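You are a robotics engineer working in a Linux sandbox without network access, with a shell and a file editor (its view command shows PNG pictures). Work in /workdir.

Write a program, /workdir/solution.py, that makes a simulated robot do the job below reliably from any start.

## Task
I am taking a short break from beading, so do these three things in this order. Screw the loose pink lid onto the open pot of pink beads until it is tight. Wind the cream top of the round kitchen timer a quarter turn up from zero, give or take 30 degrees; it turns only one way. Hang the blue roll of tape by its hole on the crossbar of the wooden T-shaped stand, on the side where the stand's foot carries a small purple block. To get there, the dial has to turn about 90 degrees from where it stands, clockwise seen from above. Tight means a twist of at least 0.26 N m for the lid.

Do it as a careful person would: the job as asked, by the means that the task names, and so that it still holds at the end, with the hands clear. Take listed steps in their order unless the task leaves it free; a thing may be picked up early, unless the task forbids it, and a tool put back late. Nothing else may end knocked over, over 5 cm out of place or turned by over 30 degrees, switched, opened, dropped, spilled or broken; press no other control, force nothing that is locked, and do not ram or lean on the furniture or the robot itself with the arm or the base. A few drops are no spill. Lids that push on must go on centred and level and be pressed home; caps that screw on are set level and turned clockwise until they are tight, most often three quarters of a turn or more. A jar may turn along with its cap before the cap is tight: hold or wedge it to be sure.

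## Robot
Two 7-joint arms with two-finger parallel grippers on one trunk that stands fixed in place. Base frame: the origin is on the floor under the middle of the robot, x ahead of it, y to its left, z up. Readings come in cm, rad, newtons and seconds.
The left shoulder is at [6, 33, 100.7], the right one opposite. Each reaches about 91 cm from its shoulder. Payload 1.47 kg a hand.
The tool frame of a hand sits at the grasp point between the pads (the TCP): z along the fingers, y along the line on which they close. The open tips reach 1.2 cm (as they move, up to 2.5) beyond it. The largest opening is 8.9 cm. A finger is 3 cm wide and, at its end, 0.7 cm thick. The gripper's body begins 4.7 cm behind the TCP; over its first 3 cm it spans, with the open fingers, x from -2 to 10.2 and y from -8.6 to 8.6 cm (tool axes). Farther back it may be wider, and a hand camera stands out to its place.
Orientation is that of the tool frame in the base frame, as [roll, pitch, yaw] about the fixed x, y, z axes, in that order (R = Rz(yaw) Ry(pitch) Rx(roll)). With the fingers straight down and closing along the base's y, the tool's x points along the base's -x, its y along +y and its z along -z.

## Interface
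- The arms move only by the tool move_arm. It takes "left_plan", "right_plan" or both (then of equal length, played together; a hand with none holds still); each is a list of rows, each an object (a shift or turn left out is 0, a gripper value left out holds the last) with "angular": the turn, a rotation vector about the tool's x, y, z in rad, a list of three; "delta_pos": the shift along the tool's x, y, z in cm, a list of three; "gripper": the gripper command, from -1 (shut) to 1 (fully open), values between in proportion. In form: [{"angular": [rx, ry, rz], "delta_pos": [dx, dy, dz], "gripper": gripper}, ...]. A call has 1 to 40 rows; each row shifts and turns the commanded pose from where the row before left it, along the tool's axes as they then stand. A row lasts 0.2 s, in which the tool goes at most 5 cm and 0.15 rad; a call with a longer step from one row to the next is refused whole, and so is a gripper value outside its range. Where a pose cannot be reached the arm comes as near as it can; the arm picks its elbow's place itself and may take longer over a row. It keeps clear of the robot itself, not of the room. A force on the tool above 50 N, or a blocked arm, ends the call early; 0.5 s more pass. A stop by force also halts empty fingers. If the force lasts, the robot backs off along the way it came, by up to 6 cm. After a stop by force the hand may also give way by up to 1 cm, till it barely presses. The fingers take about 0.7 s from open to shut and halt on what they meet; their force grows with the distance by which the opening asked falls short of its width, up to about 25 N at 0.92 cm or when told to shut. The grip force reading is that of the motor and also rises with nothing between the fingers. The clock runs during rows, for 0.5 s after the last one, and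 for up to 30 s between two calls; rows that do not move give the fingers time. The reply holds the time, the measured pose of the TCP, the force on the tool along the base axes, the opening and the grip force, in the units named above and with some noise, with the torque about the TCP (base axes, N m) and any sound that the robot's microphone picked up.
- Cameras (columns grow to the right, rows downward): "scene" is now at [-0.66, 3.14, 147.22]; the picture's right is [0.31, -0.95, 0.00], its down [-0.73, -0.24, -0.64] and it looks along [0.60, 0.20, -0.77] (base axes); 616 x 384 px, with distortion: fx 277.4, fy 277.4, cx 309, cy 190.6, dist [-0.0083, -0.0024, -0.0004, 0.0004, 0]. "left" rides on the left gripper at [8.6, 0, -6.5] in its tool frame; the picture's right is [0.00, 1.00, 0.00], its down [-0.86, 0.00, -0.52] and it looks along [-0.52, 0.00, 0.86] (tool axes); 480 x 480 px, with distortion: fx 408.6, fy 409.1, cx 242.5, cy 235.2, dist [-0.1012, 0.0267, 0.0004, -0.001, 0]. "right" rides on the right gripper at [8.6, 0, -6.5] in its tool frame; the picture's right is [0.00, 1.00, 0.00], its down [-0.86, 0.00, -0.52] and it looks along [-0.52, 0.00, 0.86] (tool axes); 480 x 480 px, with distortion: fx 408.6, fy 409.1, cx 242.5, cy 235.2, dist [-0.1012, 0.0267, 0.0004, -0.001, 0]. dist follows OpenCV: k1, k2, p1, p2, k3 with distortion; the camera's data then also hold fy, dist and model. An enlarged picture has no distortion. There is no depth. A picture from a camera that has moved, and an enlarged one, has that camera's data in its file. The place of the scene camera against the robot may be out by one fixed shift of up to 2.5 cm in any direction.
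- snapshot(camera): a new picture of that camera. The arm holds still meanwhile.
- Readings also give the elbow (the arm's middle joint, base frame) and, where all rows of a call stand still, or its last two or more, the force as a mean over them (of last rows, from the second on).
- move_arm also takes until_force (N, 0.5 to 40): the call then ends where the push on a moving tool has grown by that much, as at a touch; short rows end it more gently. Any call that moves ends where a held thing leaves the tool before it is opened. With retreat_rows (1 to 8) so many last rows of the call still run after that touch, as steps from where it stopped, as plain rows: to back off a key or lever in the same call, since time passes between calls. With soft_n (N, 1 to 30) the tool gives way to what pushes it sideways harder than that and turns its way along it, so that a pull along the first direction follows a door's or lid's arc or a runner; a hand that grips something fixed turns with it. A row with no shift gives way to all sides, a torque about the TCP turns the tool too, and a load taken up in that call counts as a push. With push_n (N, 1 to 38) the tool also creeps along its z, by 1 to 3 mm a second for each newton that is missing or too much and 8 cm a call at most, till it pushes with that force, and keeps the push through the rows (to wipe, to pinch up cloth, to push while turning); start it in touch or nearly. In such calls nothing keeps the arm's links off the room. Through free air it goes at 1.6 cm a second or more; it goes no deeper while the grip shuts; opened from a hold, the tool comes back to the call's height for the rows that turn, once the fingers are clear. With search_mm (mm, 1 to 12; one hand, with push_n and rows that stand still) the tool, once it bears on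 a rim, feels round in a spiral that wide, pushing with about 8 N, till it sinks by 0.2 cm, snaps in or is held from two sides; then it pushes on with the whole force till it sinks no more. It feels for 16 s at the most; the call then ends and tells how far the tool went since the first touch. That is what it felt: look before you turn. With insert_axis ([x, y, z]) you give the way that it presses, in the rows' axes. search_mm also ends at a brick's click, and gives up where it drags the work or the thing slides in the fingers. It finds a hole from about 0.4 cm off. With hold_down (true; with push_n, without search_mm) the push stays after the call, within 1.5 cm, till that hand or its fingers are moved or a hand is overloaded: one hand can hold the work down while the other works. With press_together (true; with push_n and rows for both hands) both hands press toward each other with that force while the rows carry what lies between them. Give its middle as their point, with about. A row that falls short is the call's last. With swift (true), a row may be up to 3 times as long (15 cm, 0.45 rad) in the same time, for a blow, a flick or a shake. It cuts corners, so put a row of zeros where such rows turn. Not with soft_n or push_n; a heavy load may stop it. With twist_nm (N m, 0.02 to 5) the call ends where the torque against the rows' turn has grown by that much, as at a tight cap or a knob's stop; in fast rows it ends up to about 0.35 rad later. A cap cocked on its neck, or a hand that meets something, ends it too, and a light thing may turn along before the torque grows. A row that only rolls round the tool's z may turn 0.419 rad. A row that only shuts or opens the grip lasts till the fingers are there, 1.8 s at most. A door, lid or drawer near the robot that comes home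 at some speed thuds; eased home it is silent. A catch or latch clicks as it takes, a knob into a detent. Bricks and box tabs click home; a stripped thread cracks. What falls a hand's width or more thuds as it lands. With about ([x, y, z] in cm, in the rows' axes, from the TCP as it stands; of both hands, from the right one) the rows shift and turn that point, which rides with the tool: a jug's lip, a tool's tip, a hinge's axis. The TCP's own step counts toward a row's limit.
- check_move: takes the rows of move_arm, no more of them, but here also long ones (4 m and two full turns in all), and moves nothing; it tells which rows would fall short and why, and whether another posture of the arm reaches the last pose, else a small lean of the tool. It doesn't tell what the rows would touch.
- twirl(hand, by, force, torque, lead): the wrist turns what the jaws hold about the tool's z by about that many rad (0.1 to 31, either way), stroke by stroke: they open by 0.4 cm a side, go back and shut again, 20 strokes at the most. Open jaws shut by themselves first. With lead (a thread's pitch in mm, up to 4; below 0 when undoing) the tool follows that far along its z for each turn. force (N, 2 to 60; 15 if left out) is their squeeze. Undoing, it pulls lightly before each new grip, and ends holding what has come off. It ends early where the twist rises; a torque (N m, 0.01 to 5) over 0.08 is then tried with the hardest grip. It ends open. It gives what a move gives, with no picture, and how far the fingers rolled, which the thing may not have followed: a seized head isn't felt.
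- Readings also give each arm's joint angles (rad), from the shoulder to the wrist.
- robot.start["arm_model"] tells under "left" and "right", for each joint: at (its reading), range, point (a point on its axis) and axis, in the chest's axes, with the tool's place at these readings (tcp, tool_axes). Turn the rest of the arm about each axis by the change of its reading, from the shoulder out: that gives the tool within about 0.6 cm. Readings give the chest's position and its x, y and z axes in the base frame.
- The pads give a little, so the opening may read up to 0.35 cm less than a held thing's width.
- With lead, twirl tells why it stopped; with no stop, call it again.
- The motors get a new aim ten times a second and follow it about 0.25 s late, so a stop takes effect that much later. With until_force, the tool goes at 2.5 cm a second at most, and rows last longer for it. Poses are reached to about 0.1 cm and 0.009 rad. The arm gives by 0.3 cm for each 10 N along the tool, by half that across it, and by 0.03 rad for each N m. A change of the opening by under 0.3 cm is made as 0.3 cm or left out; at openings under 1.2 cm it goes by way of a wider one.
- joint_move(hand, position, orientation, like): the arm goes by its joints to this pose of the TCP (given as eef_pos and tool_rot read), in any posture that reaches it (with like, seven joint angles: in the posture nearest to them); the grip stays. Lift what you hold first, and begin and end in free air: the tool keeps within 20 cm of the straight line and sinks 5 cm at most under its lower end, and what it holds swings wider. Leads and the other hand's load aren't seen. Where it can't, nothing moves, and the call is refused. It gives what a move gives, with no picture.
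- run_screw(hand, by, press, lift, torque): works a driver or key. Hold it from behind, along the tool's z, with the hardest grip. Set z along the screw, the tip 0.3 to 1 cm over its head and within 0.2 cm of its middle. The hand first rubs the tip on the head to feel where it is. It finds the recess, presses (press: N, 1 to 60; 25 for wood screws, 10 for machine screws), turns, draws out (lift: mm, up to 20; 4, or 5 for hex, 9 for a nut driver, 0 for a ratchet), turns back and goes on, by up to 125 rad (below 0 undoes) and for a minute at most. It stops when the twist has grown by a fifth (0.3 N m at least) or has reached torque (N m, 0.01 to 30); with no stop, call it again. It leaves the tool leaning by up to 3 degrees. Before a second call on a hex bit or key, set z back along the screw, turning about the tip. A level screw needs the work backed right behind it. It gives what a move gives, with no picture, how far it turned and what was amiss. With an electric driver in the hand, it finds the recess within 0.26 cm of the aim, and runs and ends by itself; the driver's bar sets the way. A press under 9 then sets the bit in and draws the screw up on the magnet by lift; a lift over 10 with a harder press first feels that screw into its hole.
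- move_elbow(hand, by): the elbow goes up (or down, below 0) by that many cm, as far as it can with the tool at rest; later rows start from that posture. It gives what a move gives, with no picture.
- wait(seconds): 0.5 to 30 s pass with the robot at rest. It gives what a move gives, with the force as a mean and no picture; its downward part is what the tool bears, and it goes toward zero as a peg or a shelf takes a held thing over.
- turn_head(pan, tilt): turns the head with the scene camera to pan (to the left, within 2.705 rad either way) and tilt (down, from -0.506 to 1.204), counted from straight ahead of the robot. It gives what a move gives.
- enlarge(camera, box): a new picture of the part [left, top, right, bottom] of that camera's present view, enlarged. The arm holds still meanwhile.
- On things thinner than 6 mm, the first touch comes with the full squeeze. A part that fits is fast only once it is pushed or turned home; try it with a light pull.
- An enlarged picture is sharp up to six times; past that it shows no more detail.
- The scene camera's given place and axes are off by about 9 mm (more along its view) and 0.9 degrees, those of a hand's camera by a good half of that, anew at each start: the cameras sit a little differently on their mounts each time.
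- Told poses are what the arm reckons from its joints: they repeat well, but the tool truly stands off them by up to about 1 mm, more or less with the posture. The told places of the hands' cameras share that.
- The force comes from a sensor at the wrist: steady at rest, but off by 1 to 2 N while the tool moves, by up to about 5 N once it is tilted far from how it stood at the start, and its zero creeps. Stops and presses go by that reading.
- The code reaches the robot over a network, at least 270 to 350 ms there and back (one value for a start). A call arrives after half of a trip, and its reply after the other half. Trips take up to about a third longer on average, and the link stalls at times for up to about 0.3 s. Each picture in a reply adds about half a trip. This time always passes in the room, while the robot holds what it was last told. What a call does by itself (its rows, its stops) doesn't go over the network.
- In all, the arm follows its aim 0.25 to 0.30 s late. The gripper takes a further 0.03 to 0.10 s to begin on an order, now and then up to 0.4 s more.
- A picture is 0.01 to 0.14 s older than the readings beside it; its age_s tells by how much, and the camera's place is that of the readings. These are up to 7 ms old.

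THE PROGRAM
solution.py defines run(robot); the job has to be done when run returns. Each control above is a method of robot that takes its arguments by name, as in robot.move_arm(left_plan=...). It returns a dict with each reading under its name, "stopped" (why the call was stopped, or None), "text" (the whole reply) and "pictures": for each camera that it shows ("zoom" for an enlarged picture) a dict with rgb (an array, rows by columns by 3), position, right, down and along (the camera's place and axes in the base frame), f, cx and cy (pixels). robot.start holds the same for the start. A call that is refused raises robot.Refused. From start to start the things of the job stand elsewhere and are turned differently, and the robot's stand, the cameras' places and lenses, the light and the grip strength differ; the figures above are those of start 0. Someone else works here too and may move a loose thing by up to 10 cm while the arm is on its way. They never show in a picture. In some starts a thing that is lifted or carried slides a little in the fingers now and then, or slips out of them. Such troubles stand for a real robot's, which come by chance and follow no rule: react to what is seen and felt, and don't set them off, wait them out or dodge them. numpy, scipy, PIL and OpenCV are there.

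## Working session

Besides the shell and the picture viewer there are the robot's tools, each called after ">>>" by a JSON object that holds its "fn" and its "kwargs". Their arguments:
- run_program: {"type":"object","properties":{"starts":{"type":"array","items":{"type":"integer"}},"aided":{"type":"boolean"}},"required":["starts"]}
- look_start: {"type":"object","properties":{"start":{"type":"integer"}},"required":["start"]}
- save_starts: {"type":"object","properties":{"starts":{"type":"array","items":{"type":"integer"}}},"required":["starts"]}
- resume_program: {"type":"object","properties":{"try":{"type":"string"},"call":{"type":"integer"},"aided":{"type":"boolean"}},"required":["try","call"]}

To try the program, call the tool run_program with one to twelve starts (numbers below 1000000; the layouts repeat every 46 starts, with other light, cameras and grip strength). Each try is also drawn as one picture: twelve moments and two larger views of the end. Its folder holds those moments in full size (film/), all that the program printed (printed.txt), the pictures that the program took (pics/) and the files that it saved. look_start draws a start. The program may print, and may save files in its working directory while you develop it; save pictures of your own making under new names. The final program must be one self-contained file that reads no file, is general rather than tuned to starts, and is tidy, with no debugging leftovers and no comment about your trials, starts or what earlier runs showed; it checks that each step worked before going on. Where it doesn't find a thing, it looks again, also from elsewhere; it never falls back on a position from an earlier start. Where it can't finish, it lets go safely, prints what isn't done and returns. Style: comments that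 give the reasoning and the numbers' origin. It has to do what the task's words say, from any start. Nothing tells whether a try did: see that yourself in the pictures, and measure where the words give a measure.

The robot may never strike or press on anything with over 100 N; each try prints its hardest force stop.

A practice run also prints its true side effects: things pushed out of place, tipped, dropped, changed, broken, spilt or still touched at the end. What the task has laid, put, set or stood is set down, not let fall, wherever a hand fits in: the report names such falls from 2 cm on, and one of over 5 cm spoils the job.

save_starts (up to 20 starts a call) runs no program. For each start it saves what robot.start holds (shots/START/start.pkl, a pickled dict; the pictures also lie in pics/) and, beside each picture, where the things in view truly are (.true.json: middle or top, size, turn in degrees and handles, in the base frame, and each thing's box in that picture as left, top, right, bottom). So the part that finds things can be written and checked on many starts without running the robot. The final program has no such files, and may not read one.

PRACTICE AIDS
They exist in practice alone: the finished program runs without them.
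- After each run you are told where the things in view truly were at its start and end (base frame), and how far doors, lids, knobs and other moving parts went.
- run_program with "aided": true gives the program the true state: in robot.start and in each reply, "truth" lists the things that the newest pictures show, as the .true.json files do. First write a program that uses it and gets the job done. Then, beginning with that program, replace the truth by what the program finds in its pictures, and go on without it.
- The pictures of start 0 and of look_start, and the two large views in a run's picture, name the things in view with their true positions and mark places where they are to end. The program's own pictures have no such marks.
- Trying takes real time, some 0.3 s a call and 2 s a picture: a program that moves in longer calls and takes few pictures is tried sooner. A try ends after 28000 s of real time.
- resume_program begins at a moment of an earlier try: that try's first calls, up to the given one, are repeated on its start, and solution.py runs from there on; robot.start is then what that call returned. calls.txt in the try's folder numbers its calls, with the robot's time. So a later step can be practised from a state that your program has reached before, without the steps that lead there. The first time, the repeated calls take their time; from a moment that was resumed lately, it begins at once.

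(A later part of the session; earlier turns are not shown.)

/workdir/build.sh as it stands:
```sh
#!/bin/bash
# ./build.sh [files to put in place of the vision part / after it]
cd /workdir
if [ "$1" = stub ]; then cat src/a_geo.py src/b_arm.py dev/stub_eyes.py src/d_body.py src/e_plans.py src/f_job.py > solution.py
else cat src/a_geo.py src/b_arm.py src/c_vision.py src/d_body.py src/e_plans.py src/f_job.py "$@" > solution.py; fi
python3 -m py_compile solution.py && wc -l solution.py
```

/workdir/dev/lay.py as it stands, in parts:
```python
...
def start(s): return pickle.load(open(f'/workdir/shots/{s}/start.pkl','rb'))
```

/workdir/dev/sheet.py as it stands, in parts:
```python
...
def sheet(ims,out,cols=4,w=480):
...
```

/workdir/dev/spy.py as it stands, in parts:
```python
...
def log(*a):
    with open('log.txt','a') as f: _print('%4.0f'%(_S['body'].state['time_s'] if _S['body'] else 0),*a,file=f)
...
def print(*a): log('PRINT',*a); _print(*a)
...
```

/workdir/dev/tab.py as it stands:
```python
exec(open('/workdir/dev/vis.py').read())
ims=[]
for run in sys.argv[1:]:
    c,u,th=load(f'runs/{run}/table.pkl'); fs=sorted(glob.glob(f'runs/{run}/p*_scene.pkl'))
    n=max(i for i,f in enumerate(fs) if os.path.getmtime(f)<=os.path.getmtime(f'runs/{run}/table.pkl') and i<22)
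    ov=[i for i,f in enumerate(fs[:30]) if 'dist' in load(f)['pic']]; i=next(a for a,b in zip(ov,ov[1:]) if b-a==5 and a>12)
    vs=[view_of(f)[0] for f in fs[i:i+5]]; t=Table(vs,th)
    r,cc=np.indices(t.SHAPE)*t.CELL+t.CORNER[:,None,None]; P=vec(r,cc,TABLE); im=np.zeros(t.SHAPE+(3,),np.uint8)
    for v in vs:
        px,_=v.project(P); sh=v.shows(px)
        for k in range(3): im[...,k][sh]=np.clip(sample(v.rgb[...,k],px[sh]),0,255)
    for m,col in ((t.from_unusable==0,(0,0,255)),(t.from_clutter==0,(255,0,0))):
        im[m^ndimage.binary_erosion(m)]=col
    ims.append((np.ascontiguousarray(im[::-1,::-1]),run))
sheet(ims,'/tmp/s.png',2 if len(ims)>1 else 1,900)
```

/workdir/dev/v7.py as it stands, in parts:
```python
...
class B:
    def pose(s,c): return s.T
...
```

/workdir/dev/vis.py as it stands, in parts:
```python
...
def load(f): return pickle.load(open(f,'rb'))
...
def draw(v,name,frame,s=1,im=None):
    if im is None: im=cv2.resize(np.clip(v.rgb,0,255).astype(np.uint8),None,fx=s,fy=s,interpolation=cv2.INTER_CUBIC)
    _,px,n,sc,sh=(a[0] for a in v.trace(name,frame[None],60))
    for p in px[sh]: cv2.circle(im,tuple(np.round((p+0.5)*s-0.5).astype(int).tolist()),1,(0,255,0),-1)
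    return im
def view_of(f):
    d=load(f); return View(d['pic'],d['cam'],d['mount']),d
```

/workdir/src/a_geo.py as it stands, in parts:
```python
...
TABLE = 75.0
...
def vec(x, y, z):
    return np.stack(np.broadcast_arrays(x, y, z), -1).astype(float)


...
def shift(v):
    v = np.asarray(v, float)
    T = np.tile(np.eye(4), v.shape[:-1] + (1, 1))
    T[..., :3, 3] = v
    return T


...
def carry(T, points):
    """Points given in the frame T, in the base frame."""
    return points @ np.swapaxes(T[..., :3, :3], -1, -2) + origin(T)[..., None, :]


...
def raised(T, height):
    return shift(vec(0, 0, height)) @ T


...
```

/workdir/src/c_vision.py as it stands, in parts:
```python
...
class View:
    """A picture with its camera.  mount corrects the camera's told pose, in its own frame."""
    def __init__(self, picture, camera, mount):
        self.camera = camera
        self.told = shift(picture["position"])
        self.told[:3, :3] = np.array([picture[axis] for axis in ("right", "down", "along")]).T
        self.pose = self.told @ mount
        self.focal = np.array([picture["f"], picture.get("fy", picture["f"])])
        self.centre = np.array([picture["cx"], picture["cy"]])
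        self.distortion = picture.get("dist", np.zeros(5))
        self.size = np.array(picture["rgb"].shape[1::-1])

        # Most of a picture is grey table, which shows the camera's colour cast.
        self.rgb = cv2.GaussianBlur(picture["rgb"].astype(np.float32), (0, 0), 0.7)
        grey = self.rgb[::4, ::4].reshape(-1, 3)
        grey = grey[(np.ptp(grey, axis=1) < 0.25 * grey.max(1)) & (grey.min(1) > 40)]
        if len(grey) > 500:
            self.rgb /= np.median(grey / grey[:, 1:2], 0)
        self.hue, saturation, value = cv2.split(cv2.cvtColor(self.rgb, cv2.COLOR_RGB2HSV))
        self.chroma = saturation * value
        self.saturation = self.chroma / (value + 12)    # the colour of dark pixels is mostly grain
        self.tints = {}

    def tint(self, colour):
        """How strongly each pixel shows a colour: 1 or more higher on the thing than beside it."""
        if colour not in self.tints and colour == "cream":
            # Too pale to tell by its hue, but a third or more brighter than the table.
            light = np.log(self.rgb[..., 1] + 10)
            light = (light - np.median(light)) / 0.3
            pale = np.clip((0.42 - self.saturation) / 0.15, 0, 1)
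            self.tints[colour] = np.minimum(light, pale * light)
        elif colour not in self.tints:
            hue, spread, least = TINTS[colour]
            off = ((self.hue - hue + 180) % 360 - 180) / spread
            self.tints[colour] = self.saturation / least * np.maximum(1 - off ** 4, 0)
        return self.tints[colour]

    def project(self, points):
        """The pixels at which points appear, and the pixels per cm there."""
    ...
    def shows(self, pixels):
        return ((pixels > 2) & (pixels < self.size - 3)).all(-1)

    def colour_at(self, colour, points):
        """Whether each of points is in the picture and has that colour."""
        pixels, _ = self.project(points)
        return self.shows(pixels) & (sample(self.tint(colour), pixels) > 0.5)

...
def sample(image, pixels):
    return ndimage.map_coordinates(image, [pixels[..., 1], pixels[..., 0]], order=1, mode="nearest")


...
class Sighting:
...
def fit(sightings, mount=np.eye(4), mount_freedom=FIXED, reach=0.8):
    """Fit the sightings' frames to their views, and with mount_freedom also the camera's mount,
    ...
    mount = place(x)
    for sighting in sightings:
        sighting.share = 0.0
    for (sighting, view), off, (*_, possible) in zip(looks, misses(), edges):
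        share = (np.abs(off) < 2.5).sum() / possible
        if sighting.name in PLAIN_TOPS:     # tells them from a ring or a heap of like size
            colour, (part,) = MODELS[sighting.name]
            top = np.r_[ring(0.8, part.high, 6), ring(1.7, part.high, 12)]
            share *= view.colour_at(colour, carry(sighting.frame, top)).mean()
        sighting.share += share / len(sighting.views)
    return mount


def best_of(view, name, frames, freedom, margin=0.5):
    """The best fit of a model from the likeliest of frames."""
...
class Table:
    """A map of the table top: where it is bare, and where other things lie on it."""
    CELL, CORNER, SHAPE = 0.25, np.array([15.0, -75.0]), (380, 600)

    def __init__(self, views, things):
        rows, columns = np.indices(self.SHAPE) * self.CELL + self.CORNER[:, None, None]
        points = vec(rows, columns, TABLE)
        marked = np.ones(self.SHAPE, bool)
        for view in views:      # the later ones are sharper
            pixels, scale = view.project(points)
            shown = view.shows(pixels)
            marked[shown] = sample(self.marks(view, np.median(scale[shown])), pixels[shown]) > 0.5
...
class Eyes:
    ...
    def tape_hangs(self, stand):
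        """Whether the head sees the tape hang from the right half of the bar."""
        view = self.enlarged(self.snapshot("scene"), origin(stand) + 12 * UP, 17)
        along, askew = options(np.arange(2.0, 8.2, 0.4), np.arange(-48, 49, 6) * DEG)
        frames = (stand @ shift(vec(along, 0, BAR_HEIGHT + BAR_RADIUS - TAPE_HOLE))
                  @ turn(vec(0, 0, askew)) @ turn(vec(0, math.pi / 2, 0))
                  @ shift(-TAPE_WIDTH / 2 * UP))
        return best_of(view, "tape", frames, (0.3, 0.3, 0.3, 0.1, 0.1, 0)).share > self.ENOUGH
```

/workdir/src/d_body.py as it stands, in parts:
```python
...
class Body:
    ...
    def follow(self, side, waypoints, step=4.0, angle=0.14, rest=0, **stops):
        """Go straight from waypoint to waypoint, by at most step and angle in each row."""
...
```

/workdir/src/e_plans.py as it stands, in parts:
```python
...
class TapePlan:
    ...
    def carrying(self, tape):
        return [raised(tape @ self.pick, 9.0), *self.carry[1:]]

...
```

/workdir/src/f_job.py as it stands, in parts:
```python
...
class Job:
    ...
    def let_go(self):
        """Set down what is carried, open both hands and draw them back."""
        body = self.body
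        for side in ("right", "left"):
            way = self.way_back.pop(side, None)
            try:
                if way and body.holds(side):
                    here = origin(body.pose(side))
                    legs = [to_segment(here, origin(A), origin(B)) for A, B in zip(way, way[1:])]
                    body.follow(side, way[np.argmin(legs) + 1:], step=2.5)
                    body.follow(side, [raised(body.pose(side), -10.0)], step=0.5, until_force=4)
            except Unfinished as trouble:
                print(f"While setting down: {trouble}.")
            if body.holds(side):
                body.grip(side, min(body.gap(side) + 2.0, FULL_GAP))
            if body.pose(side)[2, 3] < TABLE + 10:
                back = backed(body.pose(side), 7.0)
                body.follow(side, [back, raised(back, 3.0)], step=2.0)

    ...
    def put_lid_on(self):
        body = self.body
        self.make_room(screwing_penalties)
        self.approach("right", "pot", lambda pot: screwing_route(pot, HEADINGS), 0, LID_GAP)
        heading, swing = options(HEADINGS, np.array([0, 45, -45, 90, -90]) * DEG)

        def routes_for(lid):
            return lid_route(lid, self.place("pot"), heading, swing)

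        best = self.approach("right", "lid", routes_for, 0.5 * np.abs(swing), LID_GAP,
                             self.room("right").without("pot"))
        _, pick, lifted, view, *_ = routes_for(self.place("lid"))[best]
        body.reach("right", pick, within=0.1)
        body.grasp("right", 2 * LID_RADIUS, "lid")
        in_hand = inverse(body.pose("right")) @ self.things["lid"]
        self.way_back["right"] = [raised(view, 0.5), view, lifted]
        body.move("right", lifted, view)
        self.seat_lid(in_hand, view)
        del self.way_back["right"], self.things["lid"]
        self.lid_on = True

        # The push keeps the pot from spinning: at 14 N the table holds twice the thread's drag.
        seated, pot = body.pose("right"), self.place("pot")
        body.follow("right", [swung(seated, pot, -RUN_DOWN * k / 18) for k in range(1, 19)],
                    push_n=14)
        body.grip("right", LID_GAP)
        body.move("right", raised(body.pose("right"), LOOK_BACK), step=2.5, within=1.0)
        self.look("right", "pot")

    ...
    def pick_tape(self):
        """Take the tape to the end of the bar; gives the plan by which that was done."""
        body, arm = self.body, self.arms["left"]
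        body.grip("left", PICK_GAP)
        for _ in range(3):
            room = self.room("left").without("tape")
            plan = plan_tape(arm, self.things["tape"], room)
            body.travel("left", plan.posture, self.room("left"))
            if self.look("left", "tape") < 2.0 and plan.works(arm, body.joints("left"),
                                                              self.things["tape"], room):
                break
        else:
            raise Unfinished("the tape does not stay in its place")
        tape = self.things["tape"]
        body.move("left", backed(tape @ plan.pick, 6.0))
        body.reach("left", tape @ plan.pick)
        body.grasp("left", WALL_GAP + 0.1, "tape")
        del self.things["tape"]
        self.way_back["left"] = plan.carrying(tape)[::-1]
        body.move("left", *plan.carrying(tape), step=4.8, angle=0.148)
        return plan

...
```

```bash
cd /workdir && cat dev/sheet.py && cat > dev/top.py <<'E'
exec(open('/workdir/dev/vis.py').read())
ims=[]
for n in range(20):
    st=load(f'shots/{n}/start.pkl'); v=View(st['pictures']['scene'],'scene',I)
    r,cc=np.indices((190,320))*0.5+np.array([15,-80.])[:,None,None]; P=vec(r,cc,TABLE); im=np.zeros((190,320,3),np.uint8)
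    px,_=v.project(P); sh=v.shows(px)
    for k in range(3): im[...,k][sh]=np.clip(sample(v.rgb[...,k],px[sh]),0,255)
    im[:,60]=(255,0,0); im[30,:]=(255,0,0)
    ims.append((np.ascontiguousarray(im[::-1,::-1]),str(n)))
sheet(ims,'/tmp/s.png',4,320)
E
python3 dev/top.py
```

```text
import sys,pickle,cv2,numpy as np
def sheet(ims,out,cols=4,w=480):
    cells=[]
    for im,label in ims:
        s=w/max(im.shape[:2]); im=cv2.resize(im,None,fx=s,fy=s,interpolation=cv2.INTER_AREA if s<1 else cv2.INTER_CUBIC)
        cv2.putText(im,label,(3,14),0,0.5,(255,255,0),1); cells.append(im)
    rows=[]
    for i in range(0,len(cells),cols):
        h=max(c.shape[0] for c in cells[i:i+cols]); r=np.zeros((h,w*cols,3),np.uint8)
        for j,c in enumerate(cells[i:i+cols]): r[:c.shape[0],j*w:j*w+c.shape[1]]=c
        rows.append(r)
    cv2.imwrite(out,np.vstack(rows)[...,::-1])
if __name__=='__main__':
    sheet([(np.ascontiguousarray(pickle.load(open(f,'rb'))['pic']['rgb']),f.split('/')[-1][:-4]) for f in sys.argv[2:]],sys.argv[1])
```

View /tmp/s.png

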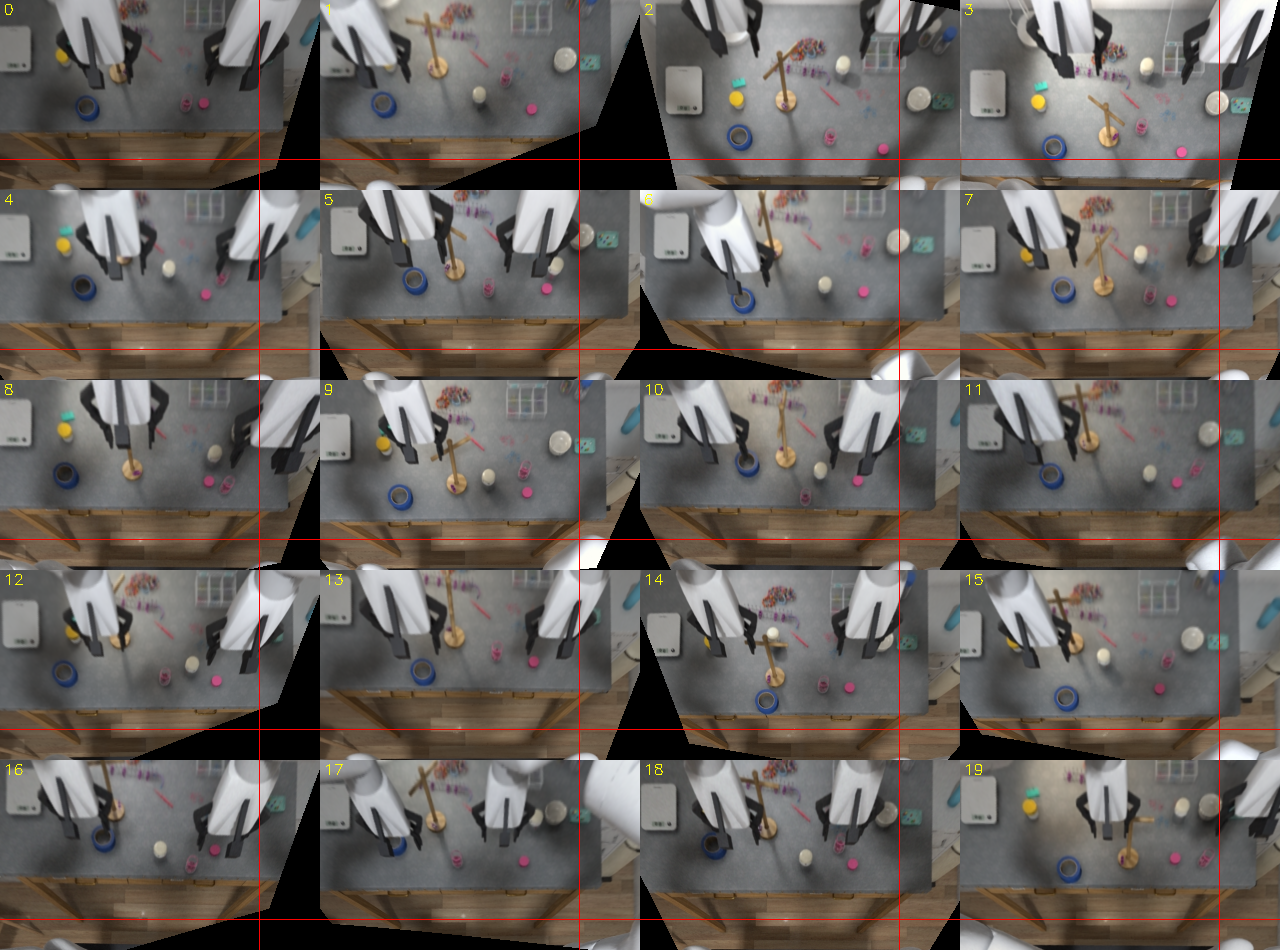

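```bash
cd /workdir && python3 - <<'E'
p='src/c_vision.py'; s=open(p).read()
s=s.replace('''    """A map of the table top: where it is bare, and where other things lie on it."""
    CELL, CORNER, SHAPE = 0.25, np.array([15.0, -75.0]), (380, 600)
''','''    """A map of the table top where the hands work: what is bare, and where other things lie."""
    CELL, CORNER, SHAPE = 0.25, np.array([15.0, -55.0]), (360, 440)
''')
open(p,'w').write(s)
E
python3 dev/tab.py 023_start7 && ./build.sh dev/spy.py
```

```text
1828 solution.py
```

View /tmp/s.png

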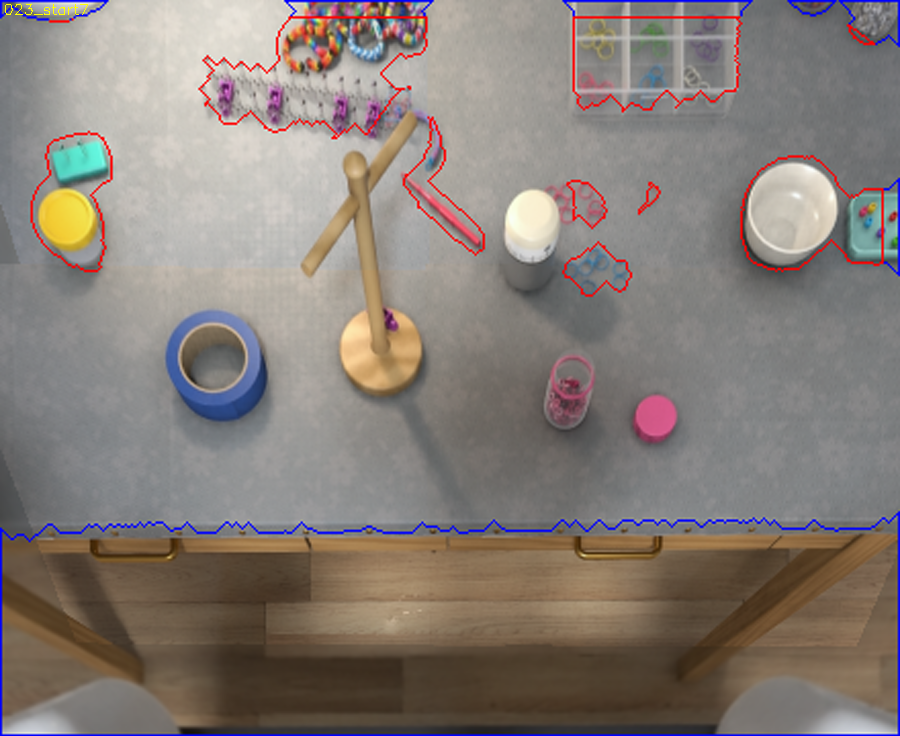

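>>> {"fn": "run_program", "kwargs": {"starts": [0,1,2,3], "aided": true}}

```text
start 0: the program ran to its end; ended at 326 s after 185 calls; force stops 0; side effects: none; picture: runs/024_start0/film.png
truly, at the start (base frame, cm): pink bead pot middle [56.8, -11.0, 78.0], turned -99.0 degrees; dial middle [78.0, -23.6, 79.8], turned to 0.0 degrees (shut 0.0, open 355.0); masking tape middle [55.3, 37.9, 76.2], turned 43.0 degrees; stand's bar top [70.7, 18.2, 92.8], turned -126.0 degrees; lid middle [58.0, -20.0, 75.6], turned -90.0 degrees
truly, at the end (base frame, cm): pink bead pot middle [57.1, -11.0, 78.0], turned -112.0 degrees; dial middle [77.8, -23.5, 79.8], turned to 90.5 degrees (shut 0.0, open 355.0); masking tape middle [70.3, 17.6, 89.0], turned -41.0 degrees; stand's bar top [70.7, 18.2, 92.8], turned -126.0 degrees
truly, parts that move: dial turns from 0 (shut) to 355 (open) degrees: 0 at the start, 0 to 99.7 on the way, 90.5 at the end; tool drawer slides from 0 (shut) to 280 (open) mm: 0 at the start, 0 to 0 on the way, 0 at the end; band drawer slides from 0 (shut) to 280 (open) mm: 0 at the start, 0 to 0 on the way, 0 at the end; band box lid turns from 0 (shut) to 115 (open) degrees: 115 at the start, 115 to 115 on the way, 115 at the end; kitchen scale tare button slides from 0 (shut) to 2 (open) mm: -0 at the start, -0 to -0 on the way, -0 at the end
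All is done.

start 1: the program ran to its end; ended at 350 s after 206 calls; force stops 0; side effects: none; picture: runs/024_start1/film.png
truly, at the start (base frame, cm): pink bead pot middle [67.0, -12.1, 78.0], turned 79.0 degrees; dial middle [57.1, 0.8, 79.8], turned to 0.0 degrees (shut 0.0, open 355.0); masking tape middle [54.9, 47.1, 76.2], turned -153.0 degrees; stand's bar top [74.6, 25.9, 92.8], turned 81.0 degrees
truly, at the end (base frame, cm): pink bead pot middle [67.5, -12.2, 78.0], turned 60.0 degrees; dial middle [57.0, 0.7, 79.8], turned to 88.3 degrees (shut 0.0, open 355.0); masking tape middle [74.6, 26.9, 89.0], turned -174.0 degrees; stand's bar top [74.5, 26.0, 92.8], turned 82.0 degrees
truly, parts that move: dial turns from 0 (shut) to 355 (open) degrees: 0 at the start, 0 to 95 on the way, 88.3 at the end; tool drawer slides from 0 (shut) to 280 (open) mm: 0 at the start, 0 to 0 on the way, 0 at the end; kitchen scale tare button slides from 0 (shut) to 2 (open) mm: -0 at the start, -0 to -0 on the way, -0 at the end; band drawer slides from 0 (shut) to 280 (open) mm: 0 at the start, 0 to 0 on the way, 0 at the end
All is done.

start 2: the program ran to its end; ended at 282 s after 160 calls; force stops 1, the hardest at 50 N; side effects: none; picture: runs/024_start2/film.png
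truly, at the start (base frame, cm): pink bead pot middle [37.5, -14.1, 78.0], turned -94.0 degrees; dial middle [68.7, -19.5, 79.8], turned to 0.0 degrees (shut 0.0, open 355.0); masking tape middle [37.9, 28.6, 76.2], turned -170.0 degrees; stand's bar top [52.4, 10.3, 92.8], turned 135.0 degrees; bracelet stand middle [56.0, 6.8, 85.1], turned 135.0 degrees; loom base middle [52.8, 7.6, 76.8], turned 135.0 degrees; lid middle [55.0, 29.5, 77.8], turned -90.0 degrees; C-clip middle [54.7, 22.9, 75.1], turned -27.0 degrees; C-clip middle [56.3, 20.5, 75.1], turned -46.0 degrees; clip tub middle [55.0, 29.5, 76.5], turned -90.0 degrees; C-clip middle [58.2, 23.3, 75.1], turned 91.0 degrees; C-clip middle [59.8, 21.2, 75.1], turned -78.0 degrees; loose blue loom band middle [51.5, -30.0, 75.1]; loose blue loom band middle [49.4, -32.1, 75.1]; loose blue loom band middle [51.8, -31.9, 75.2]; loose blue loom band middle [53.1, -32.9, 75.1]
truly, at the end (base frame, cm): pink bead pot middle [37.5, -14.1, 78.0], turned -94.0 degrees; dial middle [68.7, -19.5, 79.8], turned to 0.0 degrees (shut 0.0, open 355.0); masking tape middle [37.9, 28.6, 76.2], turned -170.0 degrees; stand's bar top [52.4, 10.3, 92.8], turned 135.0 degrees; lid middle [33.3, -40.4, 75.6], turned -88.0 degrees
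truly, parts that move: dial turns from 0 (shut) to 355 (open) degrees: 0 at the start, 0 to 0 on the way, 0 at the end; kitchen scale tare button slides from 0 (shut) to 2 (open) mm: -0 at the start, -0 to -0 on the way, -0 at the end; tool drawer slides from 0 (shut) to 280 (open) mm: 0 at the start, 0 to 0 on the way, 0 at the end; band drawer slides from 0 (shut) to 280 (open) mm: 0 at the start, 0 to 0 on the way, 0 at the end
While trying to screw the lid tight: the lid is not seen in the hand.
While trying to screw the lid tight: the lid is not seen in the hand.
While trying to screw the lid tight: the lid is not seen in the hand.
While trying to screw the lid tight: the lid is not seen in the hand.
While trying to screw the lid tight: the lid is not seen in the hand.
Not done: screw the lid tight, wind the timer, hang up the tape.

start 3: the program ran to its end; ended at 350 s after 205 calls; force stops 0; side effects: none; picture: runs/024_start3/film.png
truly, at the start (base frame, cm): pink bead pot middle [43.9, -10.0, 78.0], turned 113.0 degrees; dial middle [70.1, -11.7, 79.8], turned to 0.0 degrees (shut 0.0, open 355.0); masking tape middle [33.9, 32.2, 76.2], turned -3.0 degrees; stand's bar top [37.2, 1.7, 92.8], turned -128.0 degrees; bracelet stand middle [40.3, 5.7, 85.1], turned -128.0 degrees; loom base middle [39.9, 2.4, 76.8], turned -128.0 degrees; lid middle [33.0, -30.0, 75.6], turned -90.0 degrees; loose blue loom band middle [49.4, -22.1, 75.1]; loose blue loom band middle [49.9, -26.0, 75.1]; loose blue loom band middle [51.5, -20.0, 75.1]; loose blue loom band middle [51.8, -21.9, 75.2]; loose blue loom band middle [51.7, -26.1, 75.1]; loose blue loom band middle [52.5, -23.8, 75.1]; loose blue loom band middle [53.1, -22.9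, 75.1]; loom hook middle [58.8, -4.2, 75.3], turned 48.0 degrees; loose pink loom band middle [57.9, -22.9, 75.1]
truly, at the end (base frame, cm): pink bead pot middle [44.4, -9.4, 78.0], turned 95.0 degrees; dial middle [70.0, -11.8, 79.8], turned to 91.8 degrees (shut 0.0, open 355.0); masking tape middle [36.9, 1.4, 89.1], turned -11.0 degrees; stand's bar top [37.2, 1.7, 92.8], turned -128.0 degrees; kitchen scale tare button middle [51.4, 59.5, 76.9], slid to -0.0 (shut 0.0, open 0.2)
truly, parts that move: dial turns from 0 (shut) to 355 (open) degrees: 0 at the start, 0 to 98.8 on the way, 91.8 at the end; kitchen scale tare button slides from 0 (shut) to 2 (open) mm: -0 at the start, -0 to -0 on the way, -0 at the end; tool drawer slides from 0 (shut) to 280 (open) mm: 0 at the start, 0 to 0 on the way, 0 at the end; band drawer slides from 0 (shut) to 280 (open) mm: 0 at the start, 0 to 0 on the way, 0 at the end; band box lid turns from 0 (shut) to 115 (open) degrees: 115 at the start, 115 to 115 on the way, 115 at the end
All is done.
```

```bash
cd /workdir; grep -vE "see .* scene" runs/024_start2/log.txt | head -60; for n in 0 1 3; do echo "--- $n"; grep -E "PRINT|SEARCH|held|hangs|WRONG|stroke|POT MOVED|stop " runs/024_start$n/log.txt | grep -v until_force; done
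```

```text
   8 == clear the view True {} None
  26   see 16 right lid 1.00 [ 0.1  -0.65] moved 0.5 
  37 calib right [-0.01 -0.08  0.  ] [-0.36  0.16  0.02] [-0.8   0.27 -0.76]
  43   see 29 left tape 0.86 [ 0.11 -0.41] moved 0.2 
  54 calib left [0.13 0.06 0.  ] [-0.24  0.28  0.23] [ 0.13 -0.25 -0.4 ]
  59 align [-0.61  1.2   1.19] [-0.05  0.19 -0.27]
  59 == find the things True {'pink bead pot': -94.0, 'kitchen timer': -85.0} 0.0
  86   see 67 right pot 0.74 [-0.03 -0.09] moved 0.1 
  94   see 70 right lid 1.00 [-0.01 -0.1 ] moved 0.2 
 102 grasp right lid 4.88 27.3
 105 held 74 lid 0.40 slid [ 0.03 -0.05 -0.  ] tipped 0.0 err [-0.06 -0.06  0.07] tilt 0.0 true 0
 105 PRINT While trying to screw the lid tight: the lid is not seen in the hand.
 114   stop move_arm stopped in row 17 (right hand): the force on the tool changed by as mu {'until_force': 4}
 128   see 87 right pot 0.62 [-0.01 -0.07] moved 0.1 
 135   see 90 right lid 1.00 [-0.02 -0.11] moved 0.2 
 142 grasp right lid 4.88 27.0
 146 held 94 lid 0.45 slid [-0.03 -0.12 -0.  ] tipped 0.0 err [-0.02 -0.15 -0.  ] tilt 0.3 true 0
 146 PRINT While trying to screw the lid tight: the lid is not seen in the hand.
 155   stop move_arm stopped in row 18 (right hand): the force on the tool changed by as mu {'until_force': 4}
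 170   see 107 right pot 0.77 [-0.02 -0.07] moved 0.1 
 176   see 110 right lid 1.00 [ 0.06 -0.05] moved 0.2 
 183 grasp right lid 4.88 27.1
 186 held 114 lid 0.05 slid [-0.02 -0.15  0.01] tipped 0.1 err [-0.07 -0.08 -0.07] tilt 0.5 true 0
 186 PRINT While trying to screw the lid tight: the lid is not seen in the hand.
 194   stop move_arm stopped in row 18 (right hand): the force on the tool changed by as mu {'until_force': 4}
 208   see 127 right pot 0.76 [-0.01 -0.07] moved 0.1 
 215   see 130 right lid 1.00 [ 0.02 -0.05] moved 0.2 
 223 grasp right lid 4.84 27.2
 226 held 135 lid 0.50 slid [-0.03 -0.16  0.  ] tipped 0.0 err [-0.07 -0.08  0.  ] tilt 0.3 true 0
 226 PRINT While trying to screw the lid tight: the lid is not seen in the hand.
 235   stop move_arm stopped in row 18 (right hand): the force on the tool passed its limit {'until_force': 4}
 250   see 148 right pot 0.68 [-0.04 -0.08] moved 0.1 
 256   see 151 right lid 1.00 [ 0.   -0.08] moved 0.2 
 264 grasp right lid 4.84 26.9
 266 held 155 lid 0.15 slid [-0.03 -0.18  0.01] tipped 0.1 err [-0.08 -0.15 -0.04] tilt 0.3 true 0
 266 PRINT While trying to screw the lid tight: the lid is not seen in the hand.
 276   stop move_arm stopped in row 18 (right hand): the force on the tool changed by as mu {'until_force': 4}
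 279 == screw the lid tight False {'pink bead pot': -94.0, 'kitchen timer': -85.0} 0.0
 279 == put the pot back True {'pink bead pot': -94.0, 'kitchen timer': -85.0} 0.0
 281 == clear the hands True {'pink bead pot': -94.0, 'kitchen timer': -85.0} 0.0
 281 PRINT Not done: screw the lid tight, wind the timer, hang up the tape.
--- 0
 113 held 79 lid 0.92 slid [-0.03 -0.05 -0.01] tipped 0.1 err [-0.04  0.11  0.03] tilt 0.2 true 0
 178 stroke [0.0, 0.03, 0.03, 0.02, 0.01, 0.02, 0.02] [-0.1 -0.2  0. ]
 196 stroke [-0.0, 0.04, 0.04, 0.02, 0.04, 0.02, 0.11] [ 0.   0.  -0.3]
 205 stroke [-0.01, 0.3, 0.37] [-0.1 -0.2 -0.3]
 256 hangs 154 False 0.00 [ -1.75 -24.09   1.2 ]
 303 held 173 tape 0.79 slid [ 0.1  -0.07  0.26] tipped 0.5 err [ 0.13 -0.08  0.23] tilt 80.9 true 81
 325 hangs 185 True 0.73 [ 5.62  0.05 14.  ]
 325 PRINT All is done.
--- 1
  95 held 72 lid 0.92 slid [-0.06 -0.1  -0.01] tipped 0.0 err [ 0.05 -0.11  0.04] tilt 0.3 true 0
 137 POT MOVED [ 57.5 -13.5  75. ] home [ 67.55 -12.07  75.  ]
 183 stroke [-0.01, 0.05, 0.05, 0.06, 0.04, 0.06, 0.07] [-0.2  0.1 -0.3]
 199 stroke [-0.01, 0.03, 0.06, 0.05, 0.06, 0.07, 0.06] [-0.2  0.   0.1]
 210 stroke [-0.02, 0.18, 0.31, 0.37] [-0.2 -0.1 -0.4]
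 250 POT MOVED [ 67.55 -12.07  75.  ] home [ 67.55 -12.07  75.  ]
 292 hangs 177 False 0.00 [22.94 22.66  1.2 ]
 332 held 195 tape 0.61 slid [0.06 0.01 0.02] tipped 0.0 err [ 0.07 -0.34  0.04] tilt 89.7 true 90
 349 hangs 206 True 0.49 [ 5.98  0.1  14.  ]
 349 PRINT All is done.
--- 3
  97 held 74 lid 1.00 slid [ 0.07 -0.05 -0.01] tipped 0.0 err [ 0.04  0.04 -0.05] tilt 0.3 true 0
 132 POT MOVED [55.   1.5 75. ] home [44.28 -9.52 75.  ]
 178 stroke [-0.02, 0.03, 0.05, 0.04, 0.07, 0.07, 0.08] [ 0.2 -0.1  0.1]
 198 stroke [-0.01, 0.06, 0.07, 0.08, 0.07, 0.09, 0.08, 0.17] [ 0.2 -0.3  0.1]
 209 stroke [-0.01, 0.33, 0.4] [0.1 0.  0.2]
 248 POT MOVED [44.28 -9.52 75.  ] home [44.28 -9.52 75.  ]
 289 hangs 176 False 0.00 [-17.04 -21.12   1.2 ]
 332 held 194 tape 0.77 slid [-0.02 -1.01 -0.26] tipped 9.2 err [-0.08 -0.05  0.03] tilt 81.1 true 80
 349 hangs 205 True 0.55 [ 5.4  0.  14.1]
 349 PRINT All is done.
```

```bash
cd /workdir && cat > dev/h1.py <<'E'
exec(open('/workdir/dev/vis.py').read())
ims=[]
for f in sys.argv[1:]:
    v,d=view_of(f); t=d['truth']['lid']; T=shift(np.array(t['centre'])-[0,0,0.6])
    s=Sighting('lid',[v],T,(0.2,0.2,0.02,0.005,0.005,0)); fit([s],reach=0.4)
    im=draw(v,'lid',s.frame)
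    ims.append((im,'%.2f'%s.share))
    ims.append((np.repeat(np.clip(v.tint('pink')*128,0,255).astype(np.uint8)[...,None],3,2),'tint'))
    px,_=v.project(carry(s.frame,np.array([[0,0,1.2],[1,0,1.2],[0,1,1.2]]))); print(sample(v.hue,px),sample(v.saturation,px),[sample(v.rgb[...,k],px) for k in range(3)])
sheet(ims,'/tmp/s.png',4,400)
E
python3 dev/h1.py runs/024_start2/p074_right.pkl runs/024_start2/p114_right.pkl runs/024_start0/p079_right.pkl runs/024_start2/p067_right.pkl
```

```text
[311.38 312.98 281.75] [0.24 0.26 0.16] [array([233.94, 234.07, 234.21], dtype=float32), array([175.52, 171.28, 206.25], dtype=float32), array([222.86, 220.48, 246.43], dtype=float32)]
[280.61 284.9  239.18] [0.2  0.21 0.1 ] [array([233.37, 234.55, 233.22], dtype=float32), array([197.43, 194.18, 233.6 ], dtype=float32), array([250.53, 248.13, 260.48], dtype=float32)]
[334.92 335.01 336.21] [0.53 0.53 0.52] [array([180.94, 181.06, 158.76], dtype=float32), array([78.82, 79.53, 69.33], dtype=float32), array([121.51, 121.81, 104.79], dtype=float32)]
[172.79 192.93 208.14] [0.02 0.01 0.01] [array([178.88, 175.03, 181.28], dtype=float32), array([182.36, 176.62, 182.35], dtype=float32), array([181.93, 177.09, 183.29], dtype=float32)]
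```

View /tmp/s.png

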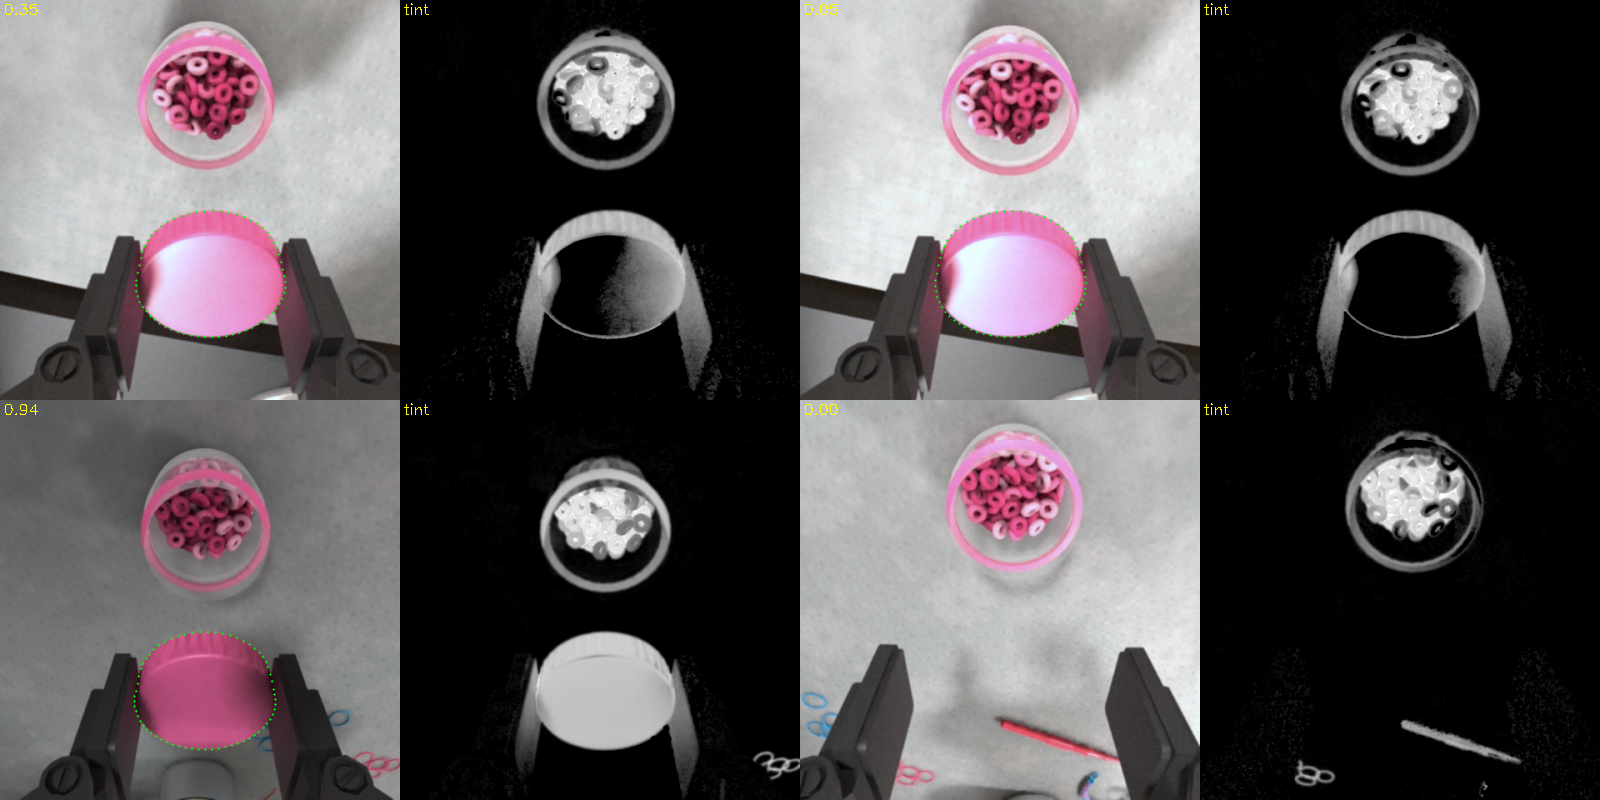

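```bash
cd /workdir && python3 - <<'E'
p='src/c_vision.py'; s=open(p).read()
s=s.replace('''        self.rgb = cv2.GaussianBlur(picture["rgb"].astype(np.float32), (0, 0), 0.7)
        grey = self.rgb[::4, ::4].reshape(-1, 3)
        grey = grey[(np.ptp(grey, axis=1) < 0.25 * grey.max(1)) & (grey.min(1) > 40)]
        if len(grey) > 500:
            self.rgb /= np.median(grey / grey[:, 1:2], 0)
        self.hue, saturation, value = cv2.split(cv2.cvtColor(self.rgb, cv2.COLOR_RGB2HSV))
''','''        self.rgb = cv2.GaussianBlur(picture["rgb"].astype(np.float32), (0, 0), 0.7)
        clipped = self.rgb > 240
        grey = self.rgb[::4, ::4].reshape(-1, 3)
        grey = grey[(np.ptp(grey, axis=1) < 0.25 * grey.max(1)) & (grey.min(1) > 40)]
        if len(grey) > 500:
            self.rgb /= np.median(grey / grey[:, 1:2], 0)

        # Glare clips red first, which makes pink look lilac.  In pink, red exceeds green by
        # 2.4 times as much as blue does, so it can be restored.
        red, green, blue = np.moveaxis(self.rgb, 2, 0)
        np.maximum(red, green + 2.4 * (blue - green), out=red, where=clipped[..., 0])
        self.glare = clipped.all(2).astype(np.float32)
        self.hue, saturation, value = cv2.split(cv2.cvtColor(self.rgb, cv2.COLOR_RGB2HSV))
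''')
s=s.replace('''            # Too pale to tell by its hue, but a third or more brighter than the table.
            light = np.log(self.rgb[..., 1] + 10)
            light = (light - np.median(light)) / 0.3
''','''            # Too pale to tell by its hue, but a third brighter than the table, or clipped white.
            light = np.log(self.rgb[..., 1] + 10)
            table = np.median(light)
            light = (light - table) / np.clip(0.8 * (math.log(265) - table), 0.1, 0.3)
''')
s=s.replace('''            share *= view.colour_at(colour, carry(sighting.frame, top)).mean()
''','''            top = carry(sighting.frame, top)
            glaring = sample(view.glare, view.project(top)[0]) > 0.5
            share *= (view.colour_at(colour, top) | glaring).mean()
''')
s=s.replace('''        return best_of(view, "tape", frames, (0.3, 0.3, 0.3, 0.1, 0.1, 0)).share > self.ENOUGH''',
'''        # The bar and the tape's own rim hide up to half of its outline; a bare bar gives none.
        return best_of(view, "tape", frames, (0.3, 0.3, 0.3, 0.1, 0.1, 0)).share > 0.3''')
open(p,'w').write(s)
p='src/f_job.py'; s=open(p).read()
s=s.replace('''body.follow(side, [raised(body.pose(side), -10.0)], step=0.5, until_force=4)''','''body.follow(side, [raised(body.pose(side), -3.5)], step=0.2, until_force=3)''')
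s=s.replace('''[raised(view, 0.5), view, lifted]''','''[raised(view, 0.5), view, lifted, raised(pick, 1.5)]''')
s=s.replace('''self.way_back["left"] = plan.carrying(tape)[::-1]''','''self.way_back["left"] = [*plan.carrying(tape)[::-1], raised(tape @ plan.pick, 3.0)]''')
open(p,'w').write(s)
E
python3 dev/h1.py runs/024_start2/p074_right.pkl runs/024_start2/p114_right.pkl runs/024_start2/p155_right.pkl runs/024_start2/p067_right.pkl; ./build.sh dev/spy.py
```

```text
[335. 335. 335.] [0.38 0.39 0.31] [array([289.09, 289.3 , 302.73], dtype=float32), array([175.52, 171.28, 206.24], dtype=float32), array([222.84, 220.46, 246.44], dtype=float32)]
[335. 335. 335.] [0.38 0.39 0.21] [array([324.92, 323.57, 297.97], dtype=float32), array([197.31, 194.26, 233.69], dtype=float32), array([250.48, 248.14, 260.47], dtype=float32)]
[335. 335. 335.] [0.38 0.39 0.3 ] [array([300.05, 302.11, 315.82], dtype=float32), array([182.82, 179.79, 218.14], dtype=float32), array([231.67, 230.76, 258.84], dtype=float32)]
[172.79 192.93 208.14] [0.02 0.01 0.01] [array([178.88, 175.03, 181.28], dtype=float32), array([182.36, 176.62, 182.35], dtype=float32), array([181.93, 177.09, 183.29], dtype=float32)]
1839 solution.py
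```

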